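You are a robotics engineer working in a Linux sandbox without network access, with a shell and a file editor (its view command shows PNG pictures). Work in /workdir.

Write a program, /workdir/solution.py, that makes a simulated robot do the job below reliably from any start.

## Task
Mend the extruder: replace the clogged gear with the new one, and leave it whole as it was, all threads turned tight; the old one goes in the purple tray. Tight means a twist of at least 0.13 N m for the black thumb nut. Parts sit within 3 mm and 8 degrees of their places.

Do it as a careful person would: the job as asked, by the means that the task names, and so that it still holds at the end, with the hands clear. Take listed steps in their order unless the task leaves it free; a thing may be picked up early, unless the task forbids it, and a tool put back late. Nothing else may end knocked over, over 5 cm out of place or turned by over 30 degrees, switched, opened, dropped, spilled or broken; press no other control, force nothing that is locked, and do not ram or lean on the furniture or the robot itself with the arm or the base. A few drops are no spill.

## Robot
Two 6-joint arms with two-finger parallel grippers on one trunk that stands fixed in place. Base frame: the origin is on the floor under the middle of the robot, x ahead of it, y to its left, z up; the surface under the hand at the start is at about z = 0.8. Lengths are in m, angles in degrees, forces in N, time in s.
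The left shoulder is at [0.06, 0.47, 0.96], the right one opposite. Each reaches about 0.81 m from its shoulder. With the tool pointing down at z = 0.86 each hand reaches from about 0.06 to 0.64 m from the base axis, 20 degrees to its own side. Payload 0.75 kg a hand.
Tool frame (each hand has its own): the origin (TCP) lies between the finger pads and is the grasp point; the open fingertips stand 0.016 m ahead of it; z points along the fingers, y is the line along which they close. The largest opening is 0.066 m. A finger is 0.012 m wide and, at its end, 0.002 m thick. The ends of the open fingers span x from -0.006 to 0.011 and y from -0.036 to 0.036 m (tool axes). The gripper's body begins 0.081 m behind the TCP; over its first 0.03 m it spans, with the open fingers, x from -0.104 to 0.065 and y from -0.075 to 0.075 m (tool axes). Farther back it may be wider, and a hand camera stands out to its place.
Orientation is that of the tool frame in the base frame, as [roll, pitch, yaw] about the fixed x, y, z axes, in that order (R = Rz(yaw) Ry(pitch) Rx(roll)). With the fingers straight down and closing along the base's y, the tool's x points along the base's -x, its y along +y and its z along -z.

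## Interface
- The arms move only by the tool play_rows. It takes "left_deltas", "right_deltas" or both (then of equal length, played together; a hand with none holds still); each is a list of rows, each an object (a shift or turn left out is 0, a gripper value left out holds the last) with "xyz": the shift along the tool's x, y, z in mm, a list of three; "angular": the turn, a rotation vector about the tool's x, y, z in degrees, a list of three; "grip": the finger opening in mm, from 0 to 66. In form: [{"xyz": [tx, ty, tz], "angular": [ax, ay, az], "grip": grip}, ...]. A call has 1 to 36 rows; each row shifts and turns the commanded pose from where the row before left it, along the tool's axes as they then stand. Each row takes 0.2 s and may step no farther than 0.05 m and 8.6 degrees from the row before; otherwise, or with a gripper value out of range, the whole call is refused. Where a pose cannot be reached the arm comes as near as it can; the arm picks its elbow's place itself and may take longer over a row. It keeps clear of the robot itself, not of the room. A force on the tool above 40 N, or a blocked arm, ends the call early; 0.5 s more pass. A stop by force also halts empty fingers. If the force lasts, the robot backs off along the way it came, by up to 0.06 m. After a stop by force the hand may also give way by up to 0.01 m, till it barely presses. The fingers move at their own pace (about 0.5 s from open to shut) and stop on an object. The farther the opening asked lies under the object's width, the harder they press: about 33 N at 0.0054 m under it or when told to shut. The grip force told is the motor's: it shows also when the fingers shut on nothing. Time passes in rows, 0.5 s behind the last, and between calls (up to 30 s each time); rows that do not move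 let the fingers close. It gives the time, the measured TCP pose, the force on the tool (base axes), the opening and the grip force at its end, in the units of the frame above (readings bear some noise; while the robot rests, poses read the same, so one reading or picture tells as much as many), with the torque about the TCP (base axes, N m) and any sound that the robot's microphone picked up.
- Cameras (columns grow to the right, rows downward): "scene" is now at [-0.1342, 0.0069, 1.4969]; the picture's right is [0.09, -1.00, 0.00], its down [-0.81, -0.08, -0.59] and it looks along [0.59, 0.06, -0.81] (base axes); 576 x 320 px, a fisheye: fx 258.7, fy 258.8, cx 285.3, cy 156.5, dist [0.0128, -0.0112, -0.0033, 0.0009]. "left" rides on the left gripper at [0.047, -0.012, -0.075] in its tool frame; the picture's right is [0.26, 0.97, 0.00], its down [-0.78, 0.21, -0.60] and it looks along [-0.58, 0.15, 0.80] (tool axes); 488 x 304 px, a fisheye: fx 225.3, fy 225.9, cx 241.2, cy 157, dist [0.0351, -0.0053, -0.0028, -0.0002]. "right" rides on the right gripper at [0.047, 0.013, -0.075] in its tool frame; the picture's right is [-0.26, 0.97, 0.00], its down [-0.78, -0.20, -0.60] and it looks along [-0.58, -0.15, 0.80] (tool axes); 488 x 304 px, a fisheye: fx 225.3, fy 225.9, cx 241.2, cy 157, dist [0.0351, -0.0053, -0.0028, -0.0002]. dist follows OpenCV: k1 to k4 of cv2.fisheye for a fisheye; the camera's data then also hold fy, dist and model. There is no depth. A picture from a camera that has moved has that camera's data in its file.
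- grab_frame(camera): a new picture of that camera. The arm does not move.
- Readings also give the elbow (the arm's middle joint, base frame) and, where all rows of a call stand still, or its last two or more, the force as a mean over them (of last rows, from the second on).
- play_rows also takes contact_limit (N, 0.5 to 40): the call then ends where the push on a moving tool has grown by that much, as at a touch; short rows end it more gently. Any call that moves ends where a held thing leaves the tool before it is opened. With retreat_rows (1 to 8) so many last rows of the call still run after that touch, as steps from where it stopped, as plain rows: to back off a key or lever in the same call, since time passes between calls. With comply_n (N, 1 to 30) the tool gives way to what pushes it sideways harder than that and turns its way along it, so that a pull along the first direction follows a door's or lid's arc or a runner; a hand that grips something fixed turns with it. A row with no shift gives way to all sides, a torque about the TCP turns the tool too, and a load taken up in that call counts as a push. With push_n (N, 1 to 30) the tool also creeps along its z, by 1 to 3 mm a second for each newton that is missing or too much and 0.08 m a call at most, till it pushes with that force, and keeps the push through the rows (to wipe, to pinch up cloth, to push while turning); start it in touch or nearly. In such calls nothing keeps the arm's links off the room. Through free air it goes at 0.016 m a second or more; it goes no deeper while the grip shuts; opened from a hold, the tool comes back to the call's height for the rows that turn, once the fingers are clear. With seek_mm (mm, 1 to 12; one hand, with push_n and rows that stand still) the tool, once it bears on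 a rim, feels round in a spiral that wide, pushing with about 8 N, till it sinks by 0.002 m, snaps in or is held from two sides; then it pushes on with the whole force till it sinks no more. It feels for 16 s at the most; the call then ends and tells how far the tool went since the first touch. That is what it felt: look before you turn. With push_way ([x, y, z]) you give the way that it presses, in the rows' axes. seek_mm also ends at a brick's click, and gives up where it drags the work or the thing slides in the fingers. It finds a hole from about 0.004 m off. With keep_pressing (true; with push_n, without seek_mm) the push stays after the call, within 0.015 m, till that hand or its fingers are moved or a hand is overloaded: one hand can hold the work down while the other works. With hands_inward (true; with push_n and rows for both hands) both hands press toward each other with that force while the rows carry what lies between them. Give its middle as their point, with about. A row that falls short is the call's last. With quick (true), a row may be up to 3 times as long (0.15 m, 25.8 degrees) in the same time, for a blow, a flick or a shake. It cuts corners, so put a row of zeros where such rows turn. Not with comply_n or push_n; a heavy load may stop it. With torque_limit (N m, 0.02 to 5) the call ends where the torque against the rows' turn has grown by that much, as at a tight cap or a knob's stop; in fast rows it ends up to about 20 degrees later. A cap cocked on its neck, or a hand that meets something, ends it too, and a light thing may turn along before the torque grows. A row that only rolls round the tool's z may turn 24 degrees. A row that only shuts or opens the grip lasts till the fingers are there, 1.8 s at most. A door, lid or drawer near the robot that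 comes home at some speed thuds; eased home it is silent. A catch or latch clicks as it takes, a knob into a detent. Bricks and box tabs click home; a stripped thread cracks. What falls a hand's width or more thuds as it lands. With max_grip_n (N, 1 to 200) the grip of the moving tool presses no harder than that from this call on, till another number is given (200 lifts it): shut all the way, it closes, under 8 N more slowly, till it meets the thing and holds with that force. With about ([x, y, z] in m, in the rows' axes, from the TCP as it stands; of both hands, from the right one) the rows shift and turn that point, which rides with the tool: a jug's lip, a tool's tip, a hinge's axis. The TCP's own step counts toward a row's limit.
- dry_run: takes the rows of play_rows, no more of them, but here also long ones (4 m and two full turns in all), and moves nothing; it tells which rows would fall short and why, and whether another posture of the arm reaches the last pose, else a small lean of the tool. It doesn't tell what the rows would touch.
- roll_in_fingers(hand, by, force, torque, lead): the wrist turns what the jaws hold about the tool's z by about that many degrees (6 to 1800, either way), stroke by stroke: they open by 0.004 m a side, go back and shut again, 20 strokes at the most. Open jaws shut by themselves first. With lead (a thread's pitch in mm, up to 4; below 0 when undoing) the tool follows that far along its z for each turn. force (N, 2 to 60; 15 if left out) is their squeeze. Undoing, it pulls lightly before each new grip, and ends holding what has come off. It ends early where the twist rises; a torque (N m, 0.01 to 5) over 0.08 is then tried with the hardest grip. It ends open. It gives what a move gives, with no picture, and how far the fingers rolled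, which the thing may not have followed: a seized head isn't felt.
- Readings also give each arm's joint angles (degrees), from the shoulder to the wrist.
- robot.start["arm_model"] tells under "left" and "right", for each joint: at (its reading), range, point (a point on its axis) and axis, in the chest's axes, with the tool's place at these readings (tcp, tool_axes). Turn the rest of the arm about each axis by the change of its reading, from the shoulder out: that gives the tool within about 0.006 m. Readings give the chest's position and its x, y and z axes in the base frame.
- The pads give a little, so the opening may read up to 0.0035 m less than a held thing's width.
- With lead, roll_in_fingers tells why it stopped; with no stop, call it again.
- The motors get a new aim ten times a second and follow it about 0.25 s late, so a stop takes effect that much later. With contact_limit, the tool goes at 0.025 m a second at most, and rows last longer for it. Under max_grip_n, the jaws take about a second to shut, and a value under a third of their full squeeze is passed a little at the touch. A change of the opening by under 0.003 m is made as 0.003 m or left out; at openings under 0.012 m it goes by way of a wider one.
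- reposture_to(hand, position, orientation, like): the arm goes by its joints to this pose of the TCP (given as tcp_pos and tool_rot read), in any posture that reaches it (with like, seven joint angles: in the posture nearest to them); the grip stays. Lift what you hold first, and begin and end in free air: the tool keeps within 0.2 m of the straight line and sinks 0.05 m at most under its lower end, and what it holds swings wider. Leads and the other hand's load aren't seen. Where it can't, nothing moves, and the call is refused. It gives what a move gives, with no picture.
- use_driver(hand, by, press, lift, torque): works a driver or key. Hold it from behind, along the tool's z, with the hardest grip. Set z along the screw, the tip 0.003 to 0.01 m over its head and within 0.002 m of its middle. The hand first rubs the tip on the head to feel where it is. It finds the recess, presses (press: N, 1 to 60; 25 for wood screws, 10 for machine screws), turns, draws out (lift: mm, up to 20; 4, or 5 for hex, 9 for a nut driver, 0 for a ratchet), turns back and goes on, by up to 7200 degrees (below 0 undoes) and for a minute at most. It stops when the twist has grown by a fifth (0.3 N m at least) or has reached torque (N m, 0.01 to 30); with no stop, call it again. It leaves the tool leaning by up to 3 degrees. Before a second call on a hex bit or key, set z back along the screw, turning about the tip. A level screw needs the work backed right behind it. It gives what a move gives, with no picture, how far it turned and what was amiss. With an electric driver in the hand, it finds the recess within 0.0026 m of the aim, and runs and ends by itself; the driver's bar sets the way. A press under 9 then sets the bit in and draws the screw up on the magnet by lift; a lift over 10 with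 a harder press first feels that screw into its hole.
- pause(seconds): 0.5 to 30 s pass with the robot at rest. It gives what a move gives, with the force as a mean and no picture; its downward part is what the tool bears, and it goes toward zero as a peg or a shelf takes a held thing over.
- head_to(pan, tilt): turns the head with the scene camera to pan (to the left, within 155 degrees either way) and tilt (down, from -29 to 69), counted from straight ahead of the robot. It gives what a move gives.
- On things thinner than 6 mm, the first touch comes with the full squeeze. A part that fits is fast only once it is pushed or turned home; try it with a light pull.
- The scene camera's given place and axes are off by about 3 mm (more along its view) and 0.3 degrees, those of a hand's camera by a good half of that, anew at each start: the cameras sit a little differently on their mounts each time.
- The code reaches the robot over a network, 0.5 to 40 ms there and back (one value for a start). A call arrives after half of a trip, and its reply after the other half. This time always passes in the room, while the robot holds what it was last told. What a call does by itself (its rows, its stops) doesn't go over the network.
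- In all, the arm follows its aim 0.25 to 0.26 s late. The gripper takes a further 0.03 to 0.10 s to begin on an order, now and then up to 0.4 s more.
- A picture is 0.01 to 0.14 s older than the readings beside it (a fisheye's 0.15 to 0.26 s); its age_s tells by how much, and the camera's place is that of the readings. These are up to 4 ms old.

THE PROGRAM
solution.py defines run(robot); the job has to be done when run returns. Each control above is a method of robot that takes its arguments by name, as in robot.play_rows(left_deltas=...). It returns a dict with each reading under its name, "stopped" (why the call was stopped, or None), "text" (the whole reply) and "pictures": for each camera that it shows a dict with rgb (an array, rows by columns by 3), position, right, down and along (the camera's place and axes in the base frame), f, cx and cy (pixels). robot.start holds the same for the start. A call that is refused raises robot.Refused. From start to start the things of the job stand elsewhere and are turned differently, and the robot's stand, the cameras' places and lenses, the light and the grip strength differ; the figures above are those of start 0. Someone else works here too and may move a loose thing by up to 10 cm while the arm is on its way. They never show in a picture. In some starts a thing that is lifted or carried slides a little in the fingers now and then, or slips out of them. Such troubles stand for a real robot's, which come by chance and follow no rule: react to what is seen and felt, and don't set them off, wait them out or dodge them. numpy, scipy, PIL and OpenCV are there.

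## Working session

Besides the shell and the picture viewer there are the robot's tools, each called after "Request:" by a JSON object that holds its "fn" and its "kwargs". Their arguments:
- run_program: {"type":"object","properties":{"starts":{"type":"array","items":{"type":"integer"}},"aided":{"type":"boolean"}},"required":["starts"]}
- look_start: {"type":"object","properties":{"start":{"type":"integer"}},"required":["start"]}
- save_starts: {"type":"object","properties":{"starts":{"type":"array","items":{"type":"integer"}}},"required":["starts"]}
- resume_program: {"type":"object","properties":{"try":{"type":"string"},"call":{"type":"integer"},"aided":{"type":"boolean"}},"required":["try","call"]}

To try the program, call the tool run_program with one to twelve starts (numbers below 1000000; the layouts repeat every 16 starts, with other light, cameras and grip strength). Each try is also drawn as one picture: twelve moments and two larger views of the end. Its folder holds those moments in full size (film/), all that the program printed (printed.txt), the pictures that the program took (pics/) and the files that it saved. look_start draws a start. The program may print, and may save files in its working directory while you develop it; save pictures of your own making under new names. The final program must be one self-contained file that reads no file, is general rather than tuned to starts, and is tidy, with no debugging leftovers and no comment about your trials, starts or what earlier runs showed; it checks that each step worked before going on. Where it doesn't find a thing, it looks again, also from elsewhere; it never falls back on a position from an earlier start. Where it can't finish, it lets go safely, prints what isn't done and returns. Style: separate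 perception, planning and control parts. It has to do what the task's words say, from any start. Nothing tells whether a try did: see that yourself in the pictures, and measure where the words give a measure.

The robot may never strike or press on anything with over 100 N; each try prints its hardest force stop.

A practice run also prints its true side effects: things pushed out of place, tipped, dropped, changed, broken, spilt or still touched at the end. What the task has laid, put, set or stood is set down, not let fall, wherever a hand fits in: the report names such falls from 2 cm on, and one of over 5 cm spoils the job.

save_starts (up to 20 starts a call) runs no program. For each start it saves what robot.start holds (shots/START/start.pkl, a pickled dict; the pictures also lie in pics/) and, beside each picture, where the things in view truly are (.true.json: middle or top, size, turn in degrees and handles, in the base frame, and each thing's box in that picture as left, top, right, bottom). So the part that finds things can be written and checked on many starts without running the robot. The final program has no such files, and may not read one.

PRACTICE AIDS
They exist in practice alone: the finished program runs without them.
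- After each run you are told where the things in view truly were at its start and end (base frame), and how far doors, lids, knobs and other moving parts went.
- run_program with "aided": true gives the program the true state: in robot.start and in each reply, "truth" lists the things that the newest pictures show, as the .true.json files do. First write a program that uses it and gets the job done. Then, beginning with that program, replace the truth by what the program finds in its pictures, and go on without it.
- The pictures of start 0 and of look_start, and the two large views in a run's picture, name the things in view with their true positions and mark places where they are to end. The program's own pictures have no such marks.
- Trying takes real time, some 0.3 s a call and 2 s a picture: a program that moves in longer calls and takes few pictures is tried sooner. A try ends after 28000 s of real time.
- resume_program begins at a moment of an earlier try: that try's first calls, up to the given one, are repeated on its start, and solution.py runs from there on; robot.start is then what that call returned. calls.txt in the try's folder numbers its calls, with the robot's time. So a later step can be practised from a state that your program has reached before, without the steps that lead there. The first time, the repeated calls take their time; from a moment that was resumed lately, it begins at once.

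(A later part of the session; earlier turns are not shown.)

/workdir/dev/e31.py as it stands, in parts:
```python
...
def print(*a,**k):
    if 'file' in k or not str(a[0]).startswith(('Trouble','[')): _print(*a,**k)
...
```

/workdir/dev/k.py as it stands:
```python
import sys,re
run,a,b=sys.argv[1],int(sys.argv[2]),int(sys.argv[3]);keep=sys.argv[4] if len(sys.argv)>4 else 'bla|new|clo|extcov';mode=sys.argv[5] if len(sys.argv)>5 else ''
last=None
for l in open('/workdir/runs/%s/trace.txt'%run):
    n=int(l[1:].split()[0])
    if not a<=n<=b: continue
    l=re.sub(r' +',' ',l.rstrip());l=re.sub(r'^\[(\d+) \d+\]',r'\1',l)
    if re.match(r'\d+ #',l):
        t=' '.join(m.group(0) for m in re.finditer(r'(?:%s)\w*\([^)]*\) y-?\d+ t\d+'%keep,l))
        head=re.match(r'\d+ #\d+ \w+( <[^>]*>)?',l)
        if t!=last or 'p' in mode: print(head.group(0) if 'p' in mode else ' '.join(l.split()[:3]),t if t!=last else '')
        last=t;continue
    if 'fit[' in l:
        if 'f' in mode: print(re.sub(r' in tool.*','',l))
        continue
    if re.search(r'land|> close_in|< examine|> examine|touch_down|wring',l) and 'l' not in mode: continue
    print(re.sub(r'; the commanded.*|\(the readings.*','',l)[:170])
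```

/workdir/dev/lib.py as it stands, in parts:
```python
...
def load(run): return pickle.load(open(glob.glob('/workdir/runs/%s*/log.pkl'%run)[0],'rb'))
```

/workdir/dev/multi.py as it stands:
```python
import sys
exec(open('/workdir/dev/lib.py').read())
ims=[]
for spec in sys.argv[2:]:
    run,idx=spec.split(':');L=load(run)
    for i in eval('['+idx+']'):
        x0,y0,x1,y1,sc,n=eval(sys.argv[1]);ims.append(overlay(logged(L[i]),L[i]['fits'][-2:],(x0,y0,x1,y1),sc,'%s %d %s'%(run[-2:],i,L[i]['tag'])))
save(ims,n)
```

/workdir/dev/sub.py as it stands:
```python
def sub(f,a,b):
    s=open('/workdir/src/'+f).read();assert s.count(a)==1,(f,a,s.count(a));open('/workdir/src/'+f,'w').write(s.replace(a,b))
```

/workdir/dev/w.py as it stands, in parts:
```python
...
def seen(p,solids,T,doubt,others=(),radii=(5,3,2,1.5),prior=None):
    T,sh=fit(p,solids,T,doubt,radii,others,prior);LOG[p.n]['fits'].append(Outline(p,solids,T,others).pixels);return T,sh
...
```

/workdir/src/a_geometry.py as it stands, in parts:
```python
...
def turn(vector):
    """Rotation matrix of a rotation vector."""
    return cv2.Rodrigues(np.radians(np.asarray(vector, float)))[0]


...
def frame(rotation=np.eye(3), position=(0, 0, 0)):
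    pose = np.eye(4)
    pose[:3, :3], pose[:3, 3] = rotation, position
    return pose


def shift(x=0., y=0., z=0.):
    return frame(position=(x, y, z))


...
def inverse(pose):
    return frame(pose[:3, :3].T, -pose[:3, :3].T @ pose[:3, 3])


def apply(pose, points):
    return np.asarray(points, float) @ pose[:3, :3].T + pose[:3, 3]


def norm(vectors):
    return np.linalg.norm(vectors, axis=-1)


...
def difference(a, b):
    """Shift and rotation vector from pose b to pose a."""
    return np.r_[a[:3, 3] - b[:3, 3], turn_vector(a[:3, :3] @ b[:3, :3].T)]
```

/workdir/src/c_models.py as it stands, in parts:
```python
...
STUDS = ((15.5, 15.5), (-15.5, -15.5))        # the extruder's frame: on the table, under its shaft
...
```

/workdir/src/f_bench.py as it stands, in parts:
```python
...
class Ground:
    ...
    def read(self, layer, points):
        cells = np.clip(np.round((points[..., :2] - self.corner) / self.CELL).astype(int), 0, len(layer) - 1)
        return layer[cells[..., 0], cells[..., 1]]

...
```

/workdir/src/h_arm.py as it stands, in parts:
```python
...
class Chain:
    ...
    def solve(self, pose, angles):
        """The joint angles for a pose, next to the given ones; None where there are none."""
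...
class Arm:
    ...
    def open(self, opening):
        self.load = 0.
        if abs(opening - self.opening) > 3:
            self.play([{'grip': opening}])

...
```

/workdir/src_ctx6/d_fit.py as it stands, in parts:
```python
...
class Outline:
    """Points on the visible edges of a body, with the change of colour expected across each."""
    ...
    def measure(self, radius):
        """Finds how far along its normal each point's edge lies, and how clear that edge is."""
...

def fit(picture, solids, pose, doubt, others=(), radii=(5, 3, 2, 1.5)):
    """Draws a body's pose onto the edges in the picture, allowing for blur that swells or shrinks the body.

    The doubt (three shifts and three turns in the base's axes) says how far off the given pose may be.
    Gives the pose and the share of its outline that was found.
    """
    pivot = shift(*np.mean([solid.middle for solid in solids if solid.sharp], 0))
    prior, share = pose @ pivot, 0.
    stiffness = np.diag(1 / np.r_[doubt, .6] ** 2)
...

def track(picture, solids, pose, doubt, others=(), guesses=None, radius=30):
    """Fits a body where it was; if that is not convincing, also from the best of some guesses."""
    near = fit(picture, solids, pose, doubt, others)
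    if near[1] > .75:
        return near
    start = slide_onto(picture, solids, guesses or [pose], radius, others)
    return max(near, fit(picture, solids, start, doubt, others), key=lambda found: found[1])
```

View /workdir/dev/a.png

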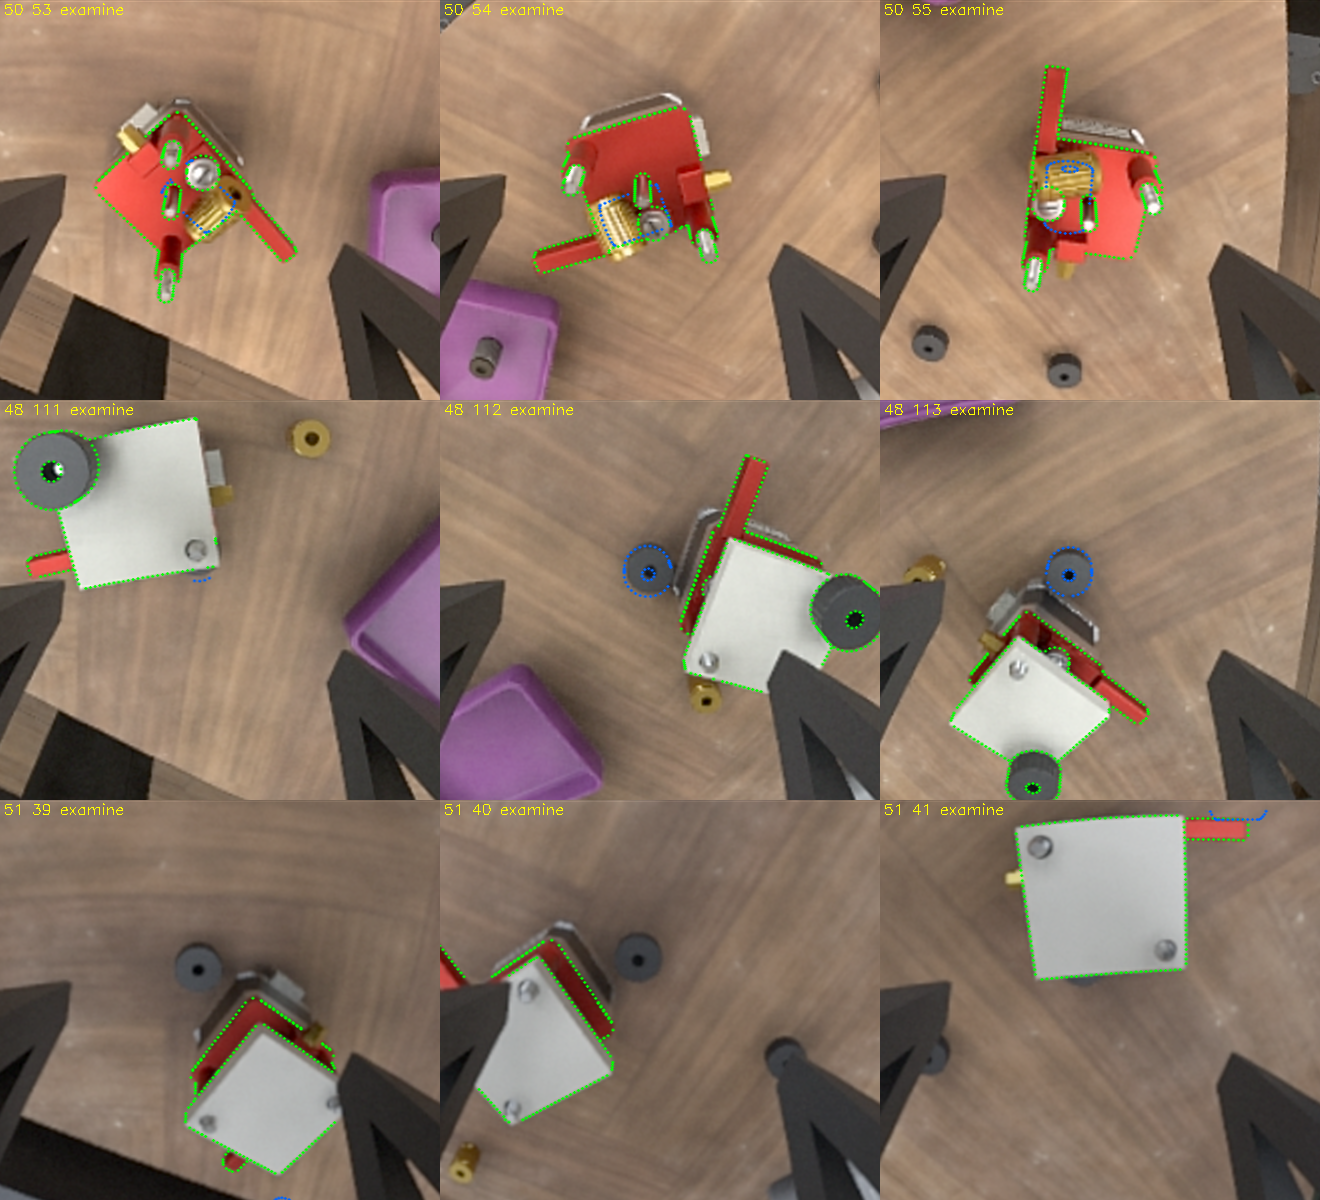

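```bash
cd /workdir && python3 dev/k.py 035_start55 266 440 'bla' | cut -c1-150 | head -30; echo; python3 dev/k.py 035_start55 626 792 'bla|extmot' | cut -c1-170 | grep -v "places_for\|= False" | head -40
```

```text
266 INJECTED over <311.5 145.0 888.0 y96.4 t0.0,0.0>
266 !!! RECOVER x
269 > find second nut
273 #46 examine blanut(299,162,6) y152 t180 blanut(453,194,6) y125 t0
281 #48 examine 
281 attitude 23 0.07 <268.9 98.4 886.7 y154.9 t-51.3,25.5> from [263.3 98.7 880. ]
281 examine ( ) second nut [315.8 141.2] = False rest 0 askew 0 level None <315.8 141.2 800.0 y96.3 t0.0,0.0>
285 #49 find blanut(299,162,6) y152 t180
285 places_for second nut [315.8 141.2] = (<296.3 166.1 800.0 y0.0 t0.0,0.0>)
288 #50 examine blanut(299,162,6) y152 t180 blanut(453,194,6) y125 t0
292 #51 examine blanut(299,162,6) y152 t180
296 attitude 0 0.68 <297.8 164.4 797.1 y0.1 t2.7,-1.9> from [298.8 163.6 797.5]
296 examine ( ) second nut [296.3 166.1] = True rest 0 askew 0 level None <297.8 164.4 797.1 y0.1 t2.7,-1.9>
296 > pick_up second nut 0
301 #53 close_in blanut(299,162,6) y152 t180 blanut(453,194,6) y125 t0
306 #55 close_in blanut(299,162,6) y152 t180
309 < close_in =
309 tell_ends second nut 2
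310 shuts_on 18.50 = False 29.1
310 !!! RECOVER the second nut is not where it was
313 > find second nut
317 #57 examine blanut(299,162,6) y152 t180 blanut(453,194,6) y125 t0
321 #58 examine blanut(299,162,6) y152 t180
325 attitude 0 0.66 <297.8 164.3 797.3 y-0.0 t2.9,1.9> from [298.7 164.9 797.5]
325 examine ( ) second nut [298.7 164.9] = True rest 0 askew 0 level None <297.8 164.3 797.3 y-0.0 t2.9,1.9>
325 > pick_up second nut 0
330 #60 close_in blanut(299,162,6) y152 t180 blanut(453,194,6) y125 t0
335 #62 close_in blanut(299,162,6) y152 t180
335 < close_in =
335 tell_ends second nut 2

626 INJECTED pin <333.9 111.3 892.2 y142.2 t0.0,0.0>
626 !!! RECOVER x
629 > find second nut
633 #125 examine extmot(323,123,39) y112 t0 blanut(453,194,6) y125 t0
641 attitude 14 0.08 <264.3 140.9 886.5 y-165.7 t55.7,13.3> from [271.6 138.9 880. ]
648 #129 find extmot(323,123,39) y112 t0 blanut(291,-104,10) y118 t90 blanut(453,194,6) y125 t0
651 #130 examine extmot(323,123,39) y112 t0 blanut(291,-104,10) y118 t90
655 #131 examine extmot(323,123,39) y112 t0 blanut(291,-104,10) y118 t90 blanut(453,194,6) y125 t0
659 #132 examine extmot(323,123,39) y112 t0 blanut(291,-104,10) y118 t90
659 attitude 13 0.40 <182.0 23.9 816.8 y-179.6 t55.2,0.9> from [175.7 33.6 807.5]
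667 #134 examine extmot(323,123,39) y112 t0 blanut(291,-104,10) y118 t90 blanut(453,194,6) y125 t0
671 #135 examine extmot(323,123,39) y112 t0 blanut(291,-104,10) y118 t90
671 attitude 14 0.43 <182.9 29.9 813.9 y-175.9 t55.5,1.0> from [175.7 36.1 807.5]
679 #137 examine extmot(323,123,39) y112 t0 blanut(291,-104,10) y118 t90 blanut(453,194,6) y125 t0
683 #138 examine extmot(323,123,39) y112 t0 blanut(291,-104,10) y118 t90
683 attitude 14 0.44 <184.0 29.0 811.1 y-173.0 t55.1,1.3> from [175.7 37.3 807.5]
687 #139 find extmot(323,123,39) y112 t0 blanut(453,194,6) y125 t0
690 #140 find extmot(323,123,39) y112 t0 blanut(291,-104,10) y118 t90
701 attitude 19 0.23 <187.8 12.2 803.6 y-89.9 t-1.8,57.3> from [180.1 27.8 797.5]
705 #144 examine extmot(323,123,39) y112 t0
709 #145 examine extmot(323,123,39) y112 t0 blanut(291,-104,10) y118 t90 blanut(453,194,6) y125 t0
713 #146 examine extmot(323,123,39) y112 t0 blanut(453,194,6) y125 t0
713 attitude 1 0.51 <192.9 194.8 817.6 y-179.2 t-56.2,-1.1> from [180.1 193.7 810. ]
717 #147 find extmot(323,123,39) y112 t0 blanut(291,-104,10) y118 t90 blanut(453,194,6) y125 t0
724 #149 examine extmot(323,123,39) y112 t0 blanut(453,194,6) y125 t0
728 attitude 15 0.30 <579.4 159.9 806.6 y-146.0 t53.2,21.2> from [578.7 149.1 800. ]
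732 #151 examine extmot(323,123,39) y112 t0 blanut(291,-104,10) y118 t90 blanut(453,194,6) y125 t0
736 #152 examine extmot(323,123,39) y112 t0 blanut(453,194,6) y125 t0
740 attitude 5 0.33 <586.6 161.7 810.8 y-113.3 t-26.0,-51.1> from [578.8 150.3 802.5]
744 #154 examine extmot(323,123,39) y112 t0 blanut(291,-104,10) y118 t90 blanut(453,194,6) y125 t0
748 #155 examine extmot(323,123,39) y112 t0 blanut(453,194,6) y125 t0
752 attitude 17 0.33 <572.7 139.8 806.3 y61.1 t27.4,50.3> from [577.5 149.1 800. ]
756 #157 find extmot(323,123,39) y112 t0 blanut(291,-104,10) y118 t90 blanut(453,194,6) y125 t0
759 #158 examine extmot(323,123,39) y112 t0 blanut(291,-104,10) y118 t90
767 #160 examine extmot(323,123,39) y112 t0 blanut(453,194,6) y125 t0
767 attitude 7 0.25 <190.6 -67.1 801.2 y87.9 t-0.6,-57.3> from [182.6 -70.2 797.5]
771 #161 examine extmot(323,123,39) y112 t0
779 #163 examine extmot(323,123,39) y112 t0 blanut(453,194,6) y125 t0
779 attitude 11 0.20 <203.3 -96.2 804.4 y153.5 t53.5,-19.6> from [187. -78.3 797.5]
783 #164 examine extmot(323,123,39) y112 t0 blanut(291,-104,10) y118 t90
```

```bash
cd /workdir && python3 dev/k.py 035_start53 125 200 'bla' | cut -c1-150 | head -20; echo; python3 dev/k.py 035_start53 280 505 'extcov|extmot' | cut -c1-170 | grep -v "places_for\|= False" | head -60
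```

```text
125 #23 finds_extruder blanut(347,88,80) y-86 t0 blanut(380,59,84) y53 t1
126 shuts_on 18.50 = True 18.3
126 > draw_off 77.50
128 #24 draw_off blanut(347,88,80) y-86 t0 blanut(380,59,95) y53 t1
128 < draw_off = True
128 > put_at [390. 180.]
128 > set_down <390.4 179.6 819.1 y138.5 t0.9,-0.2> 4
130 !! stopped in row 12 (left hand): the held thing left the tool
130 !!! RECOVER the left hand lost what it held
133 > find first nut
137 #25 examine blanut(347,88,80) y-86 t0 blanut(385,180,6) y63 t0
145 attitude 0 0.93 <390.2 170.4 800.1 y0.0 t-0.1,1.4> from [389.2 171. 800. ]
145 examine ( ) first nut [389.2 178.5] = True rest 0 askew 0 level None <390.2 170.4 800.1 y0.0 t-0.1,1.4>
145 === done; next ck3 at call 145
145 === STEP 3 remove second nut
145 > unscrew second nut
153 shuts_on 18.50 = True 18.8
159 #29 finds_extruder blanut(347,90,80) y-32 t0 blanut(385,180,6) y63 t0
159 stroke second nut 55.00 14 = 24.09 level 73.07
162 shuts_on 18.50 = True 18.5

282 INJECTED pin <368.2 75.1 891.7 y-53.1 t0.0,-0.0>
282 !!! RECOVER x
284 > find cover
288 #49 examine extmot(355,78,39) y-53 t0 extcov(372,139,21) y80 t90
296 attitude 35 0.85 <370.7 130.2 821.5 y-30.2 t56.3,-10.8> from [374.1 131.9 827.5]
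296 examine ( ) cover [369.1 74.4] = True rest 1 askew 0 level None <370.7 130.2 821.5 y-30.2 t56.3,-10.8>
296 > pick_up cover 0
305 #54 close_in extmot(359,74,39) y-53 t0 extcov(372,139,21) y80 t90
308 #55 close_in extmot(359,73,39) y-53 t0 extcov(372,139,21) y80 t90
314 < close_in =
315 !! stopped in row 1 (left hand): the force on the tool passed its limit at 40 N 
315 !!! RECOVER the left arm was stopped: stopped in row 1 (left hand): the force on the tool passed its limit at 40 N 
318 > pick_up cover 0
321 #58 close_in extmot(356,57,39) y-51 t0 extcov(369,118,21) y82 t90
326 #60 close_in extmot(358,55,39) y-51 t0 extcov(369,118,21) y82 t90
329 #61 close_in extmot(360,53,39) y-51 t0 extcov(369,118,21) y82 t90
335 #63 close_in extmot(360,52,39) y-51 t0 extcov(369,118,21) y82 t90
335 < close_in =
336 !!! RECOVER the cover is not where it was
339 > find cover
342 #64 examine extmot(360,31,39) y-57 t0 extcov(368,85,21) y84 t90
350 attitude 35 0.86 <366.8 74.5 825.7 y117.0 t56.5,-8.9> from [364.1 74.8 832.5]
350 examine ( ) cover [369.1 109.8] = True rest 1 askew 0 level None <366.8 74.5 825.7 y117.0 t56.5,-8.9>
350 > pick_up cover 0
354 !!! RECOVER the cover is not where it was
355 > find cover
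365 attitude 36 0.67 <366.3 72.3 829.6 y-133.4 t56.9,-6.1> from [364.3 74.5 832.5]
365 examine ( ) cover [366.8 74.5] = True rest 1 askew 1 level None <366.3 72.3 829.6 y-133.4 t56.9,-6.1>
365 > pick_up cover 0
371 !!! RECOVER the cover is not where it was
373 > find cover
383 attitude 36 0.40 <365.6 77.1 835.6 y-101.0 t57.0,-5.6> from [364.7 75.2 832.5]
407 attitude 27 0.08 <537.4 128.8 803.5 y90.5 t-41.3,-39.0> from [526.3 138.5 800. ]
419 attitude 25 0.09 <535.8 151.5 803.6 y67.8 t-57.2,1.6> from [525. 155.1 800. ]
431 attitude 25 0.10 <526.7 132.8 802.0 y95.5 t-54.4,-17.9> from [527.5 127.8 800. ]
448 attitude 24 0.85 <374.6 74.2 822.9 y37.6 t-57.0,6.2> from [368.5 75.9 832.5]
448 examine ( ) cover [386. 68.4] = True rest 1 askew 0 level None <374.6 74.2 822.9 y37.6 t-57.0,6.2>
448 > pick_up cover 0
457 #96 close_in extmot(362,28,39) y-57 t0 extcov(368,85,21) y84 t90
463 #98 close_in extmot(362,27,39) y-57 t0 extcov(368,85,21) y84 t90
466 < close_in =
467 !!! RECOVER the cover is not where it was
470 > pick_up cover 0
473 #100 close_in extmot(356,23,39) y-49 t0 extcov(336,65,4) y33 t180
473 !!! RECOVER the cover is not where it was
475 > find cover
486 attitude 8 0.91 <339.6 55.8 800.7 y122.6 t-0.9,0.2> from [339.5 55.8 800. ]
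486 examine ( ) cover [374.5 75.8] = True rest 0 askew 0 level None <339.6 55.8 800.7 y122.6 t-0.9,0.2>
486 > pick_up cover 0
492 #105 close_in extmot(358,19,39) y-49 t0 extcov(336,65,4) y33 t180
493 !! stopped in row 3 (left hand): the force on the tool passed its limit at 50 N 
494 !!! RECOVER the left arm was stopped: stopped in row 3 (left hand): the force on the tool passed its limit at 50 N 
496 > pick_up cover 0
498 #106 close_in extmot(352,19,39) y-62 t0 extcov(336,65,4) y33 t180
500 #107 close_in extmot(354,17,39) y-62 t0 extcov(336,65,4) y33 t180
502 !! stopped in row 16 (left hand): the force on the tool passed its limit at 42 N 
503 !!! RECOVER the left arm was stopped: stopped in row 16 (left hand): the force on the tool passed its limit at 42 N 
505 > pick_up cover 0
```

```bash
cd /workdir && python3 dev/k.py 035_start55 296 340 'bla|extmot' flp | cut -c1-170 | head -50; python3 dev/multi.py "120,0,380,220,1.4,4" 035_start55:53,54,55,56 035_start53:52,54,57,105
```

```text
296 #52 examine <290.5 158.4 922.5 y63.2 t-0.3,-0.1> extmot(323,132,39) y121 t0 blanut(299,162,6) y152 t180
296 fit[18] 0.93 n165 <315.2 129.8 802.5 y121.9 t-0.2,-0.0> moved [ 1.3 -2.5 2.5]
296 attitude 0 0.68 <297.8 164.4 797.1 y0.1 t2.7,-1.9> from [298.8 163.6 797.5]
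296 examine ( ) second nut [296.3 166.1] = True rest 0 askew 0 level None <297.8 164.4 797.1 y0.1 t2.7,-1.9>
296 < examine = True
296 > pick_up second nut 0
296 > close_in second nut <0.7 0.0 20.3 y112.7 t0.0,0.0> (100 35) 43
301 #53 close_in <303.9 160.0 919.4 y-67.2 t2.4,-1.8> extmot(323,132,39) y121 t0 blanut(299,162,6) y152 t180 blanut(453,194,6) y125 t0
301 fit[4] 0.77 n49 <297.3 165.8 800.1 y0.1 t0.0,-0.0> moved [-0.8 1.7 0.1]
303 #54 close_in <298.1 165.2 858.3 y-66.8 t-0.5,0.2> 
303 fit[4] 0.77 n65 <297.7 166.1 799.7 y0.1 t-0.0,0.0> moved [ 0.4 0.3 -0.3]
305 land <298.0 165.5 820.0 y112.9 t0.0,-0.0> miss [ 0.4 -0.8 2.1] trim [-0.5 -0.2 -3.8]
306 #55 close_in <298.4 164.7 822.1 y-67.2 t-0.5,0.2> extmot(324,129,39) y112 t0 blanut(299,162,6) y152 t180
306 fit[4] 0.64 n87 <297.9 166.0 799.6 y0.1 t0.0,0.0> moved [ 0.2 -0.1 -0.4]
308 land <298.1 165.4 819.9 y112.9 t-0.0,-0.0> miss [-0.5 -0.6 0.6] trim [-0.3 0.1 -4.1]
309 #56 close_in <297.7 164.7 820.5 y-66.7 t-0.4,0.3> 
309 fit[4] 0.61 n86 <298.1 165.8 799.4 y0.1 t-0.0,-0.0> moved [ 0.2 -0.2 -0.6]
309 < close_in =
309 tell_ends second nut 2
310 shuts_on 18.50 = False 29.1
310 !!! RECOVER the second nut is not where it was
313 > find second nut
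313 > examine second nut [298.7 164.9]
317 #57 examine <307.2 167.9 923.4 y-167.0 t-0.5,0.3> extmot(322,127,39) y113 t0 blanut(299,162,6) y152 t180 blanut(453,194,6) y125 t0
317 fit[18] 0.89 n194 <314.9 127.5 802.4 y113.7 t0.2,-0.0> moved [-0.3 -2.3 2.4]
321 #58 examine <291.1 172.9 923.0 y-51.6 t-0.5,0.2> extmot(322,127,39) y113 t0 blanut(299,162,6) y152 t180
321 fit[18] 0.95 n169 <312.9 128.0 802.3 y114.1 t-0.1,0.0> moved [-2. 0.5 2.3]
325 #59 examine <293.7 157.6 922.2 y63.3 t-0.2,0.1> 
325 fit[18] 0.92 n153 <313.9 126.0 801.9 y114.5 t-0.0,0.1> moved [ 1. -2. 1.9]
325 attitude 0 0.66 <297.8 164.3 797.3 y-0.0 t2.9,1.9> from [298.7 164.9 797.5]
325 examine ( ) second nut [298.7 164.9] = True rest 0 askew 0 level None <297.8 164.3 797.3 y-0.0 t2.9,1.9>
325 < examine = True
325 > pick_up second nut 0
325 > close_in second nut <0.7 0.0 20.3 y112.9 t0.0,0.0> (100 35) 43
330 #60 close_in <302.9 166.8 920.8 y-67.3 t2.2,2.2> extmot(322,127,39) y113 t0 blanut(299,162,6) y152 t180 blanut(453,194,6) y125 t0
330 fit[4] 0.83 n49 <297.6 166.0 800.0 y-0.0 t0.0,-0.0> moved [-0.5 1.5 0. ]
332 #61 close_in <300.0 166.3 858.3 y-67.2 t-0.6,0.2> 
332 fit[4] 0.74 n66 <297.7 166.3 799.7 y-0.0 t-0.0,0.0> moved [ 0.1 0.2 -0.3]
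334 land <298.0 165.6 820.0 y112.8 t0.0,-0.0> miss [ 0.1 -0.4 0.8] trim [-0.3 0.4 -4.6]
335 #62 close_in <298.1 165.3 820.8 y-66.7 t-0.7,0.4> extmot(322,127,39) y113 t0 blanut(299,162,6) y152 t180
335 fit[4] 0.65 n87 <298.0 166.2 799.3 y-0.0 t-0.0,-0.0> moved [ 0.3 -0.1 -0.7]
335 < close_in =
335 tell_ends second nut 2
336 shuts_on 18.50 = False 29.1
336 !!! RECOVER the second nut is not where it was
339 > find second nut
339 > examine second nut [298.8 165.3]
```

View /workdir/dev/a.png

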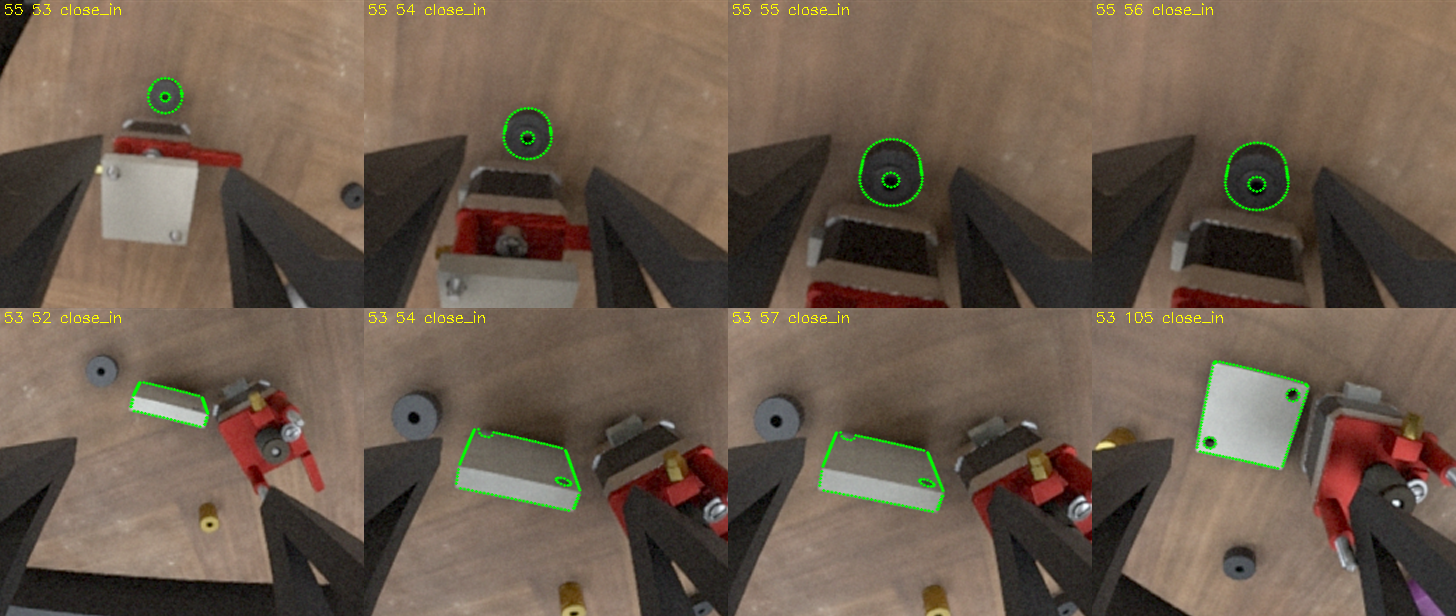

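```bash
cd /workdir && cat > dev/t50.py <<'E'
exec(open('/workdir/dev/lib.py').read())
import re
NAMES={'first nut':'black thumb nut','second nut':'black thumb nut','cover':'extruder cover','new gear':'new gear','old gear':'clogged gear'}
cases=[]
for d in sorted(glob.glob('/workdir/runs/035_*')):
    L=pickle.load(open(d+'/log.pkl','rb'));g=None;seen=[]
    for i,l in enumerate(L):
        if 'exam' not in l: continue
        e=l['exam'];g=e['ground'] or g
        if i+2>=len(L): continue
        tr={}
        for k in range(max(i-3,0),min(i+6,len(L))):
            if abs(k-i-1)<=1 or not tr.get(NAMES[e['part']]):
                for n,ts in L[k]['truth'].items():
                    if abs(k-i-1)<=1:
                        for t in ts:
                            if not any(norm(np.array(t['centre'])-u['centre'])<.003 for u in tr.get(n,[])): tr.setdefault(n,[]).append(t)
        ts=tr.get(NAMES[e['part']],[])
        if 'nut' in e['part']:
            o='second nut' if e['part']=='first nut' else 'first nut';p,lv,_=e['state'][o]
            op=p[:3,3] if p is not None else apply(e['state']['extruder'][0],(*STUDS[o=='second nut'],lv))
            ts=[t for t in ts if norm(1000*np.array(t['centre'])-op-(0,0,6))>20]
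        t=min(ts,key=lambda t:norm(1000*np.array(t['centre'][:2])-e['spot'])) if ts else None
        c=None if t is None else 1000*np.array(t['centre'])
        near=c is not None and abs(c[:2]-e['spot']).max()<62
        key=(e['part'],tuple(np.round(c/6)) if near else None,tuple(np.round(e['spot']/(12 if near else 40))),tuple(np.round(e['state']['extruder'][0][:2,3]/10)) if near else 0)
        if key in seen: continue
        seen.append(key)
        cases.append(dict(run=d[-2:],i=i,pics=[{k:v for k,v in x.items() if k not in('exam','fits','poses')} for x in L[i:i+3]],exam=e,ground=g,truth=t if near else None,all=tr))
        if near: print(len(cases)-1,d[-2:],i,e['part'],e['spot'].round(),c,t['yaw'],t['tilt'],'ex d %.0f'%norm(c[:2]-e['state']['extruder'][0][:2,3]))
print(len(cases),sum(c['truth'] is None for c in cases))
pickle.dump(cases,open('/workdir/dev/cases.pkl','wb'))
E
python3 dev/t50.py | awk '{print}' | cut -c1-100 | awk 'NR%1==0' | head -150
```

```text
0 48 26 first nut [407. 109.] [376. 135. 806.] -102.0 0 ex d 56
1 48 30 first nut [385. 132.] [376. 135. 806.] -102.0 0 ex d 56
2 48 36 first nut [434. 156.] [402. 168. 806.] 38.0 180 ex d 64
3 48 54 first nut [424. 115.] [416. 117. 880.] -154.0 0 ex d 29
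4 48 61 first nut [380. 208.] [371. 212. 806.] -149.0 0 ex d 125
6 48 75 first nut [509. 206.] [500. 210. 806.] 171.0 0 ex d 114
7 48 82 first nut [444.  98.] [435. 110. 880.] -124.0 0 ex d 9
8 48 98 first nut [358.  44.] [367.  54. 806.] -178.0 0 ex d 96
9 48 102 first nut [374.  51.] [367.  54. 806.] -178.0 0 ex d 95
10 48 111 first nut [424.  77.] [419.  85. 806.] -64.0 0 ex d 36
11 48 115 first nut [425.  81.] [419.  85. 806.] -64.0 0 ex d 36
13 48 125 first nut [426.  78.] [419.  85. 806.] -64.0 0 ex d 36
23 48 191 first nut [426.  81.] [419.  85. 806.] -64.0 0 ex d 38
24 48 195 first nut [419.  75.] [419.  85. 806.] -64.0 0 ex d 38
27 48 226 first nut [425.  81.] [419.  85. 806.] -64.0 0 ex d 38
31 48 487 first nut [410.  76.] [397.  73. 806.] 149.0 0 ex d 64
32 48 496 first nut [489. 154.] [540. 204. 806.] -36.0 180 ex d 134
33 48 505 first nut [320.  84.] [315.  78. 880.] -83.0 0 ex d 128
35 48 513 first nut [343. 109.] [316.  78. 880.] -84.0 0 ex d 127
37 48 520 first nut [300. 128.] [314.  74. 880.] -80.0 0 ex d 130
38 48 526 first nut [300. 127.] [316.  72. 880.] -80.0 0 ex d 129
39 48 530 first nut [332.  67.] [317.  71. 880.] -80.0 0 ex d 128
40 48 537 first nut [320.  84.] [323.  61. 880.] -82.0 0 ex d 127
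41 48 545 first nut [358.  79.] [325.  58. 880.] -80.0 0 ex d 127
42 48 558 first nut [298.  63.] [325.  58. 880.] -80.0 0 ex d 127
43 48 562 first nut [339.  52.] [327.  44. 885.] -80.0 11 ex d 133
44 48 572 first nut [320.  84.] [333.  45. 880.] -80.0 0 ex d 127
45 48 577 first nut [381.  43.] [341.  34. 880.] -81.0 0 ex d 128
47 48 591 first nut [320.  84.] [344.  30. 880.] -81.0 0 ex d 129
49 48 599 first nut [385.  33.] [348.  22. 880.] -80.0 0 ex d 132
50 48 606 first nut [336. -21.] [358.   8. 880.] -79.0 0 ex d 136
51 48 623 first nut [368.   7.] [358.   9. 880.] -80.0 0 ex d 136
52 48 633 first nut [545. 200.] [540. 204. 806.] -36.0 180 ex d 134
53 48 656 first nut [423. 100.] [418. 103. 806.] -138.0 0 ex d 25
54 48 670 first nut [300.  46.] [358.   9. 880.] -80.0 0 ex d 136
55 48 677 first nut [400.   5.] [361.   3. 880.] -79.0 0 ex d 139
56 48 680 first nut [407. -13.] [370. -11. 880.] -78.0 0 ex d 147
57 48 691 first nut [382. -53.] [391. -58. 886.] -78.0 13 ex d 184
58 48 694 first nut [400.  -4.] [391. -42. 880.] -79.0 0 ex d 168
59 48 698 first nut [438. -47.] [418. -71. 882.] -86.0 3 ex d 192
60 48 702 first nut [ 458. -126.] [ 449. -119.  882.] -90.0 3 ex d 240
61 48 705 first nut [425. -72.] [ 446. -117.  880.] -90.0 0 ex d 237
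62 48 708 first nut [443. -70.] [ 446. -117.  880.] -90.0 0 ex d 237
64 49 43 cover [410.  98.] [444. 119. 821.] 4.0 90 ex d 85
65 49 54 cover [357. 308.] [357. 312. 821.] 107.0 90 ex d 241
66 49 87 cover [356. 307.] [356. 311. 821.] -73.0 90 ex d 240
67 50 11 new gear [460.  89.] [463.  88. 810.] 174.0 0 ex d 60
68 50 53 new gear [392.  91.] [398.  81. 854.] 78.0 70 ex d 15
69 50 106 new gear [395.  78.] [406.  75. 851.] 52.0 90 ex d 7
70 50 114 new gear [416.  71.] [416.  79. 851.] 69.0 90 ex d 8
71 50 123 new gear [432.  87.] [437.  80. 851.] 29.0 90 ex d 23
72 50 144 new gear [430.  87.] [443.  78. 851.] 33.0 90 ex d 29
73 50 148 new gear [457.  64.] [443.  78. 851.] 33.0 90 ex d 29
74 50 182 new gear [454.  88.] [447.  76. 851.] 38.0 90 ex d 33
75 50 186 new gear [437.  58.] [447.  76. 851.] 38.0 90 ex d 33
76 50 189 new gear [438.  58.] [447.  76. 851.] 38.0 90 ex d 33
77 50 193 new gear [465.  49.] [447.  76. 851.] 38.0 90 ex d 39
78 50 213 new gear [439.  82.] [456.  75. 851.] 36.0 90 ex d 7
79 50 219 new gear [460.  65.] [460.  73. 851.] 31.0 90 ex d 8
80 50 227 new gear [469.  65.] [469.  75. 851.] 43.0 90 ex d 7
81 50 242 new gear [485.  71.] [489.  63. 851.] 9.0 90 ex d 24
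82 50 262 new gear [485.  72.] [489.  63. 851.] 9.0 90 ex d 8
83 50 268 new gear [490.  69.] [492.  59. 851.] 5.0 90 ex d 8
84 50 274 new gear [489.  66.] [495.  55. 851.] 8.0 90 ex d 8
85 50 281 new gear [492.  62.] [496.  54. 851.] 9.0 90 ex d 7
86 50 290 new gear [496.  56.] [501.  52. 851.] 9.0 90 ex d 8
87 50 300 new gear [505.  40.] [501.  52. 851.] 9.0 90 ex d 9
88 50 306 new gear [499.  59.] [504.  51. 851.] 10.0 90 ex d 8
89 50 316 new gear [504.  40.] [504.  51. 851.] 10.0 90 ex d 8
90 51 39 second nut [320. 132.] [321. 128. 806.] 26.0 0 ex d 37
100 52 34 first nut [334.  30.] [329.  34. 881.] 53.0 24 ex d 14
101 52 42 first nut [294. 155.] [293. 154. 806.] 60.0 0 ex d 115
102 52 49 first nut [331.  29.] [327.  32. 881.] 96.0 9 ex d 16
103 52 64 first nut [337.  27.] [333.  25. 884.] 38.0 0 ex d 22
104 52 71 first nut [298.  86.] [307.  71. 806.] 171.0 0 ex d 65
105 52 77 first nut [237.   7.] [260.  10. 806.] 98.0 0 ex d 65
106 52 81 first nut [261.  11.] [260.  10. 806.] 98.0 0 ex d 67
116 52 146 first nut [337.  28.] [335.  28. 884.] 105.0 0 ex d 21
117 52 153 first nut [344.  28.] [339.  52. 880.] 13.0 0 ex d 20
118 52 160 first nut [284. 137.] [283. 137. 806.] 13.0 0 ex d 120
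119 52 167 first nut [363.  61.] [354.  54. 882.] 114.0 39 ex d 12
120 52 176 first nut [300. 140.] [293. 139. 806.] 133.0 0 ex d 116
121 52 182 first nut [317.  17.] [321.  22. 806.] -111.0 180 ex d 40
122 52 188 first nut [322.  21.] [321.  22. 806.] -111.0 180 ex d 40
125 52 219 first nut [317.  20.] [321.  22. 806.] -111.0 180 ex d 41
128 52 391 first nut [332.  19.] [321.  22. 806.] -111.0 180 ex d 41
129 52 427 first nut [302. 187.] [302. 187. 806.] -6.0 0 ex d 155
130 53 25 first nut [389. 178.] [385. 180. 806.] 63.0 0 ex d 117
132 53 64 cover [369. 110.] [368.  85. 821.] 84.0 90 ex d 11
133 53 68 cover [367.  74.] [368.  85. 821.] 84.0 90 ex d 11
135 53 91 cover [386.  68.] [368.  85. 821.] 84.0 90 ex d 58
136 53 101 cover [375.  76.] [336.  65. 804.] 33.0 180 ex d 55
137 53 148 cover [339.  57.] [335.  70. 804.] 30.0 180 ex d 59
138 53 157 cover [280.   5.] [244.  37. 804.] 15.0 180 ex d 123
139 53 164 cover [256.  37.] [266.  45. 804.] -139.0 180 ex d 103
141 53 176 cover [399.  74.] [389.  74. 804.] 41.0 0 ex d 60
143 53 186 cover [252.  35.] [254.  60. 821.] -31.0 90 ex d 119
144 53 194 cover [311. 238.] [307. 248. 821.] 138.0 90 ex d 236
145 53 203 cover [312. 237.] [309. 247. 821.] -41.0 90 ex d 235
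146 54 48 new gear [255. 301.] [276. 295. 807.] -104.0 90 ex d 79
148 54 68 new gear [338. 352.] [345. 347. 807.] -16.0 90 ex d 83
150 54 86 new gear [329. 248.] [319. 233. 810.] 25.0 0 ex d 40
151 54 93 new gear [314. 289.] [314. 287. 810.] 145.0 0 ex d 42
152 54 107 new gear [312. 294.] [314. 287. 810.] 145.0 0 ex d 42
153 54 145 new gear [306. 241.] [313. 239. 811.] 167.0 64 ex d 41
154 54 237 new gear [321. 255.] [353. 214. 807.] 16.0 90 ex d 48
155 54 242 new gear [351. 219.] [353. 214. 807.] 16.0 90 ex d 48
156 54 251 new gear [355. 213.] [353. 214. 807.] 16.0 90 ex d 48
157 55 39 second nut [339. 117.] [340. 113. 884.] 96.0 0 ex d 22
158 55 46 second nut [316. 141.] [299. 162. 806.] 152.0 180 ex d 36
159 55 50 second nut [296. 166.] [299. 162. 806.] 152.0 180 ex d 36
160 55 57 second nut [299. 165.] [299. 162. 806.] 152.0 180 ex d 39
161 55 69 second nut [299. 165.] [299. 162. 806.] 152.0 180 ex d 40
162 55 84 second nut [299. 165.] [299. 162. 806.] 152.0 180 ex d 42
169 55 164 second nut [287. -94.] [ 291. -104.  810.] 118.0 90 ex d 228
170 55
```

```bash
cd /workdir && cp -r src src_ctx7 && cat dev/sub.py && python3 - <<'E'
exec(open('dev/sub.py').read())
s=open('src/d_fit.py').read()
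a=s.index('def fit(');b=s.index('def track(')
s=s[:a]+'''def fit(pictures, solids, pose, doubt, others=(), radii=(5, 3, 2, 1.5)):
    """Draws a body's pose onto the edges in some pictures, allowing for blur that swells or shrinks the body.

    The doubt (three shifts and three turns in the base's axes) says how far off the given pose may be;
    the cameras may be slightly misplaced against each other. Gives the pose and the share of the outline found.
    """
    pivot = shift(*np.mean([solid.middle for solid in solids if solid.sharp], 0))
    prior, slips, share = pose @ pivot, np.zeros((len(pictures), 3)), 0.
    stiffness = np.diag(1 / np.r_[doubt, .6, np.full(slips.size, 1.5 if len(pictures) > 1 else .001)] ** 2)

    def moved(step):
        middle = pose @ pivot
        return frame(turn(step[3:6]) @ middle[:3, :3], middle[:3, 3] + step[:3]) @ inverse(pivot)

    def measured(radius):
        """For each point of each outline: its miss, how clear its edge is, and how the miss changes."""
        for picture, slip, own in zip(pictures, slips, np.eye(len(pictures))):
            outline = Outline(picture, solids, shift(*slip) @ pose, others)
            if len(outline) >= 8:
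                outline.measure(radius)
                misses = np.array([outline.misses(shift(*slip) @ moved(step)) for step in .01 * np.eye(7, 6)]).T
                slopes = (misses[:, :6] - misses[:, 6:]) / .01
                yield np.c_[misses[:, 6], outline.clear, slopes, outline.outward, np.kron(own, slopes[:, :3])]

    for radius in radii:
        rows = list(measured(radius))
        if not rows:
            return pose, 0.
        start, clear, slopes = np.vstack(rows)[:, 0], np.vstack(rows)[:, 1], np.vstack(rows)[:, 2:]
        away, step = np.r_[difference(pose @ pivot, prior), 0, slips.ravel()], np.zeros(len(stiffness))
        for scale in radius * np.array([1, .5, .3, .25, .25]):
            weight = clear / (1 + ((start + slopes @ step) / scale) ** 2) ** 2 / (.25 * radius + .3) ** 2
            step = -np.linalg.solve(slopes.T @ (weight[:, None] * slopes) + stiffness,
                                    slopes.T @ (weight * start) + stiffness @ away)
        pose, slips = moved(step), slips + step[7:].reshape(-1, 3)
        share = np.mean(clear * (abs(start + slopes @ step) < .9))
    return pose, share


'''+s[b:]
s=s.replace("near = fit(picture,","near = fit([picture],").replace("max(near, fit(picture,","max(near, fit([picture],")
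open('src/d_fit.py','w').write(s)
E
grep -n "fit(picture" src/*.py
```

```text
def sub(f,a,b):
    s=open('/workdir/src/'+f).read();assert s.count(a)==1,(f,a,s.count(a));open('/workdir/src/'+f,'w').write(s.replace(a,b))
src/d_fit.py:140:def fit(pictures, solids, pose, doubt, others=(), radii=(5, 3, 2, 1.5)):
src/f_bench.py:233:        pose, share = fit(picture, part.solids, seat, (.3, .3, 4, .01, .01, .01), rest)
src/f_bench.py:276:        fits = [(rest, *fit(picture, nut.solids, foot @ rest.pose, (3, 3, 1.5, .1, .1, .1), others)) for rest in nut.rests[::2]]
src/h_arm.py:226:        pose, share = fit(picture, finger_solids(self.opening, -30), self.pose, (2.5, 2.5, 2.5, .01, .01, .01),
```

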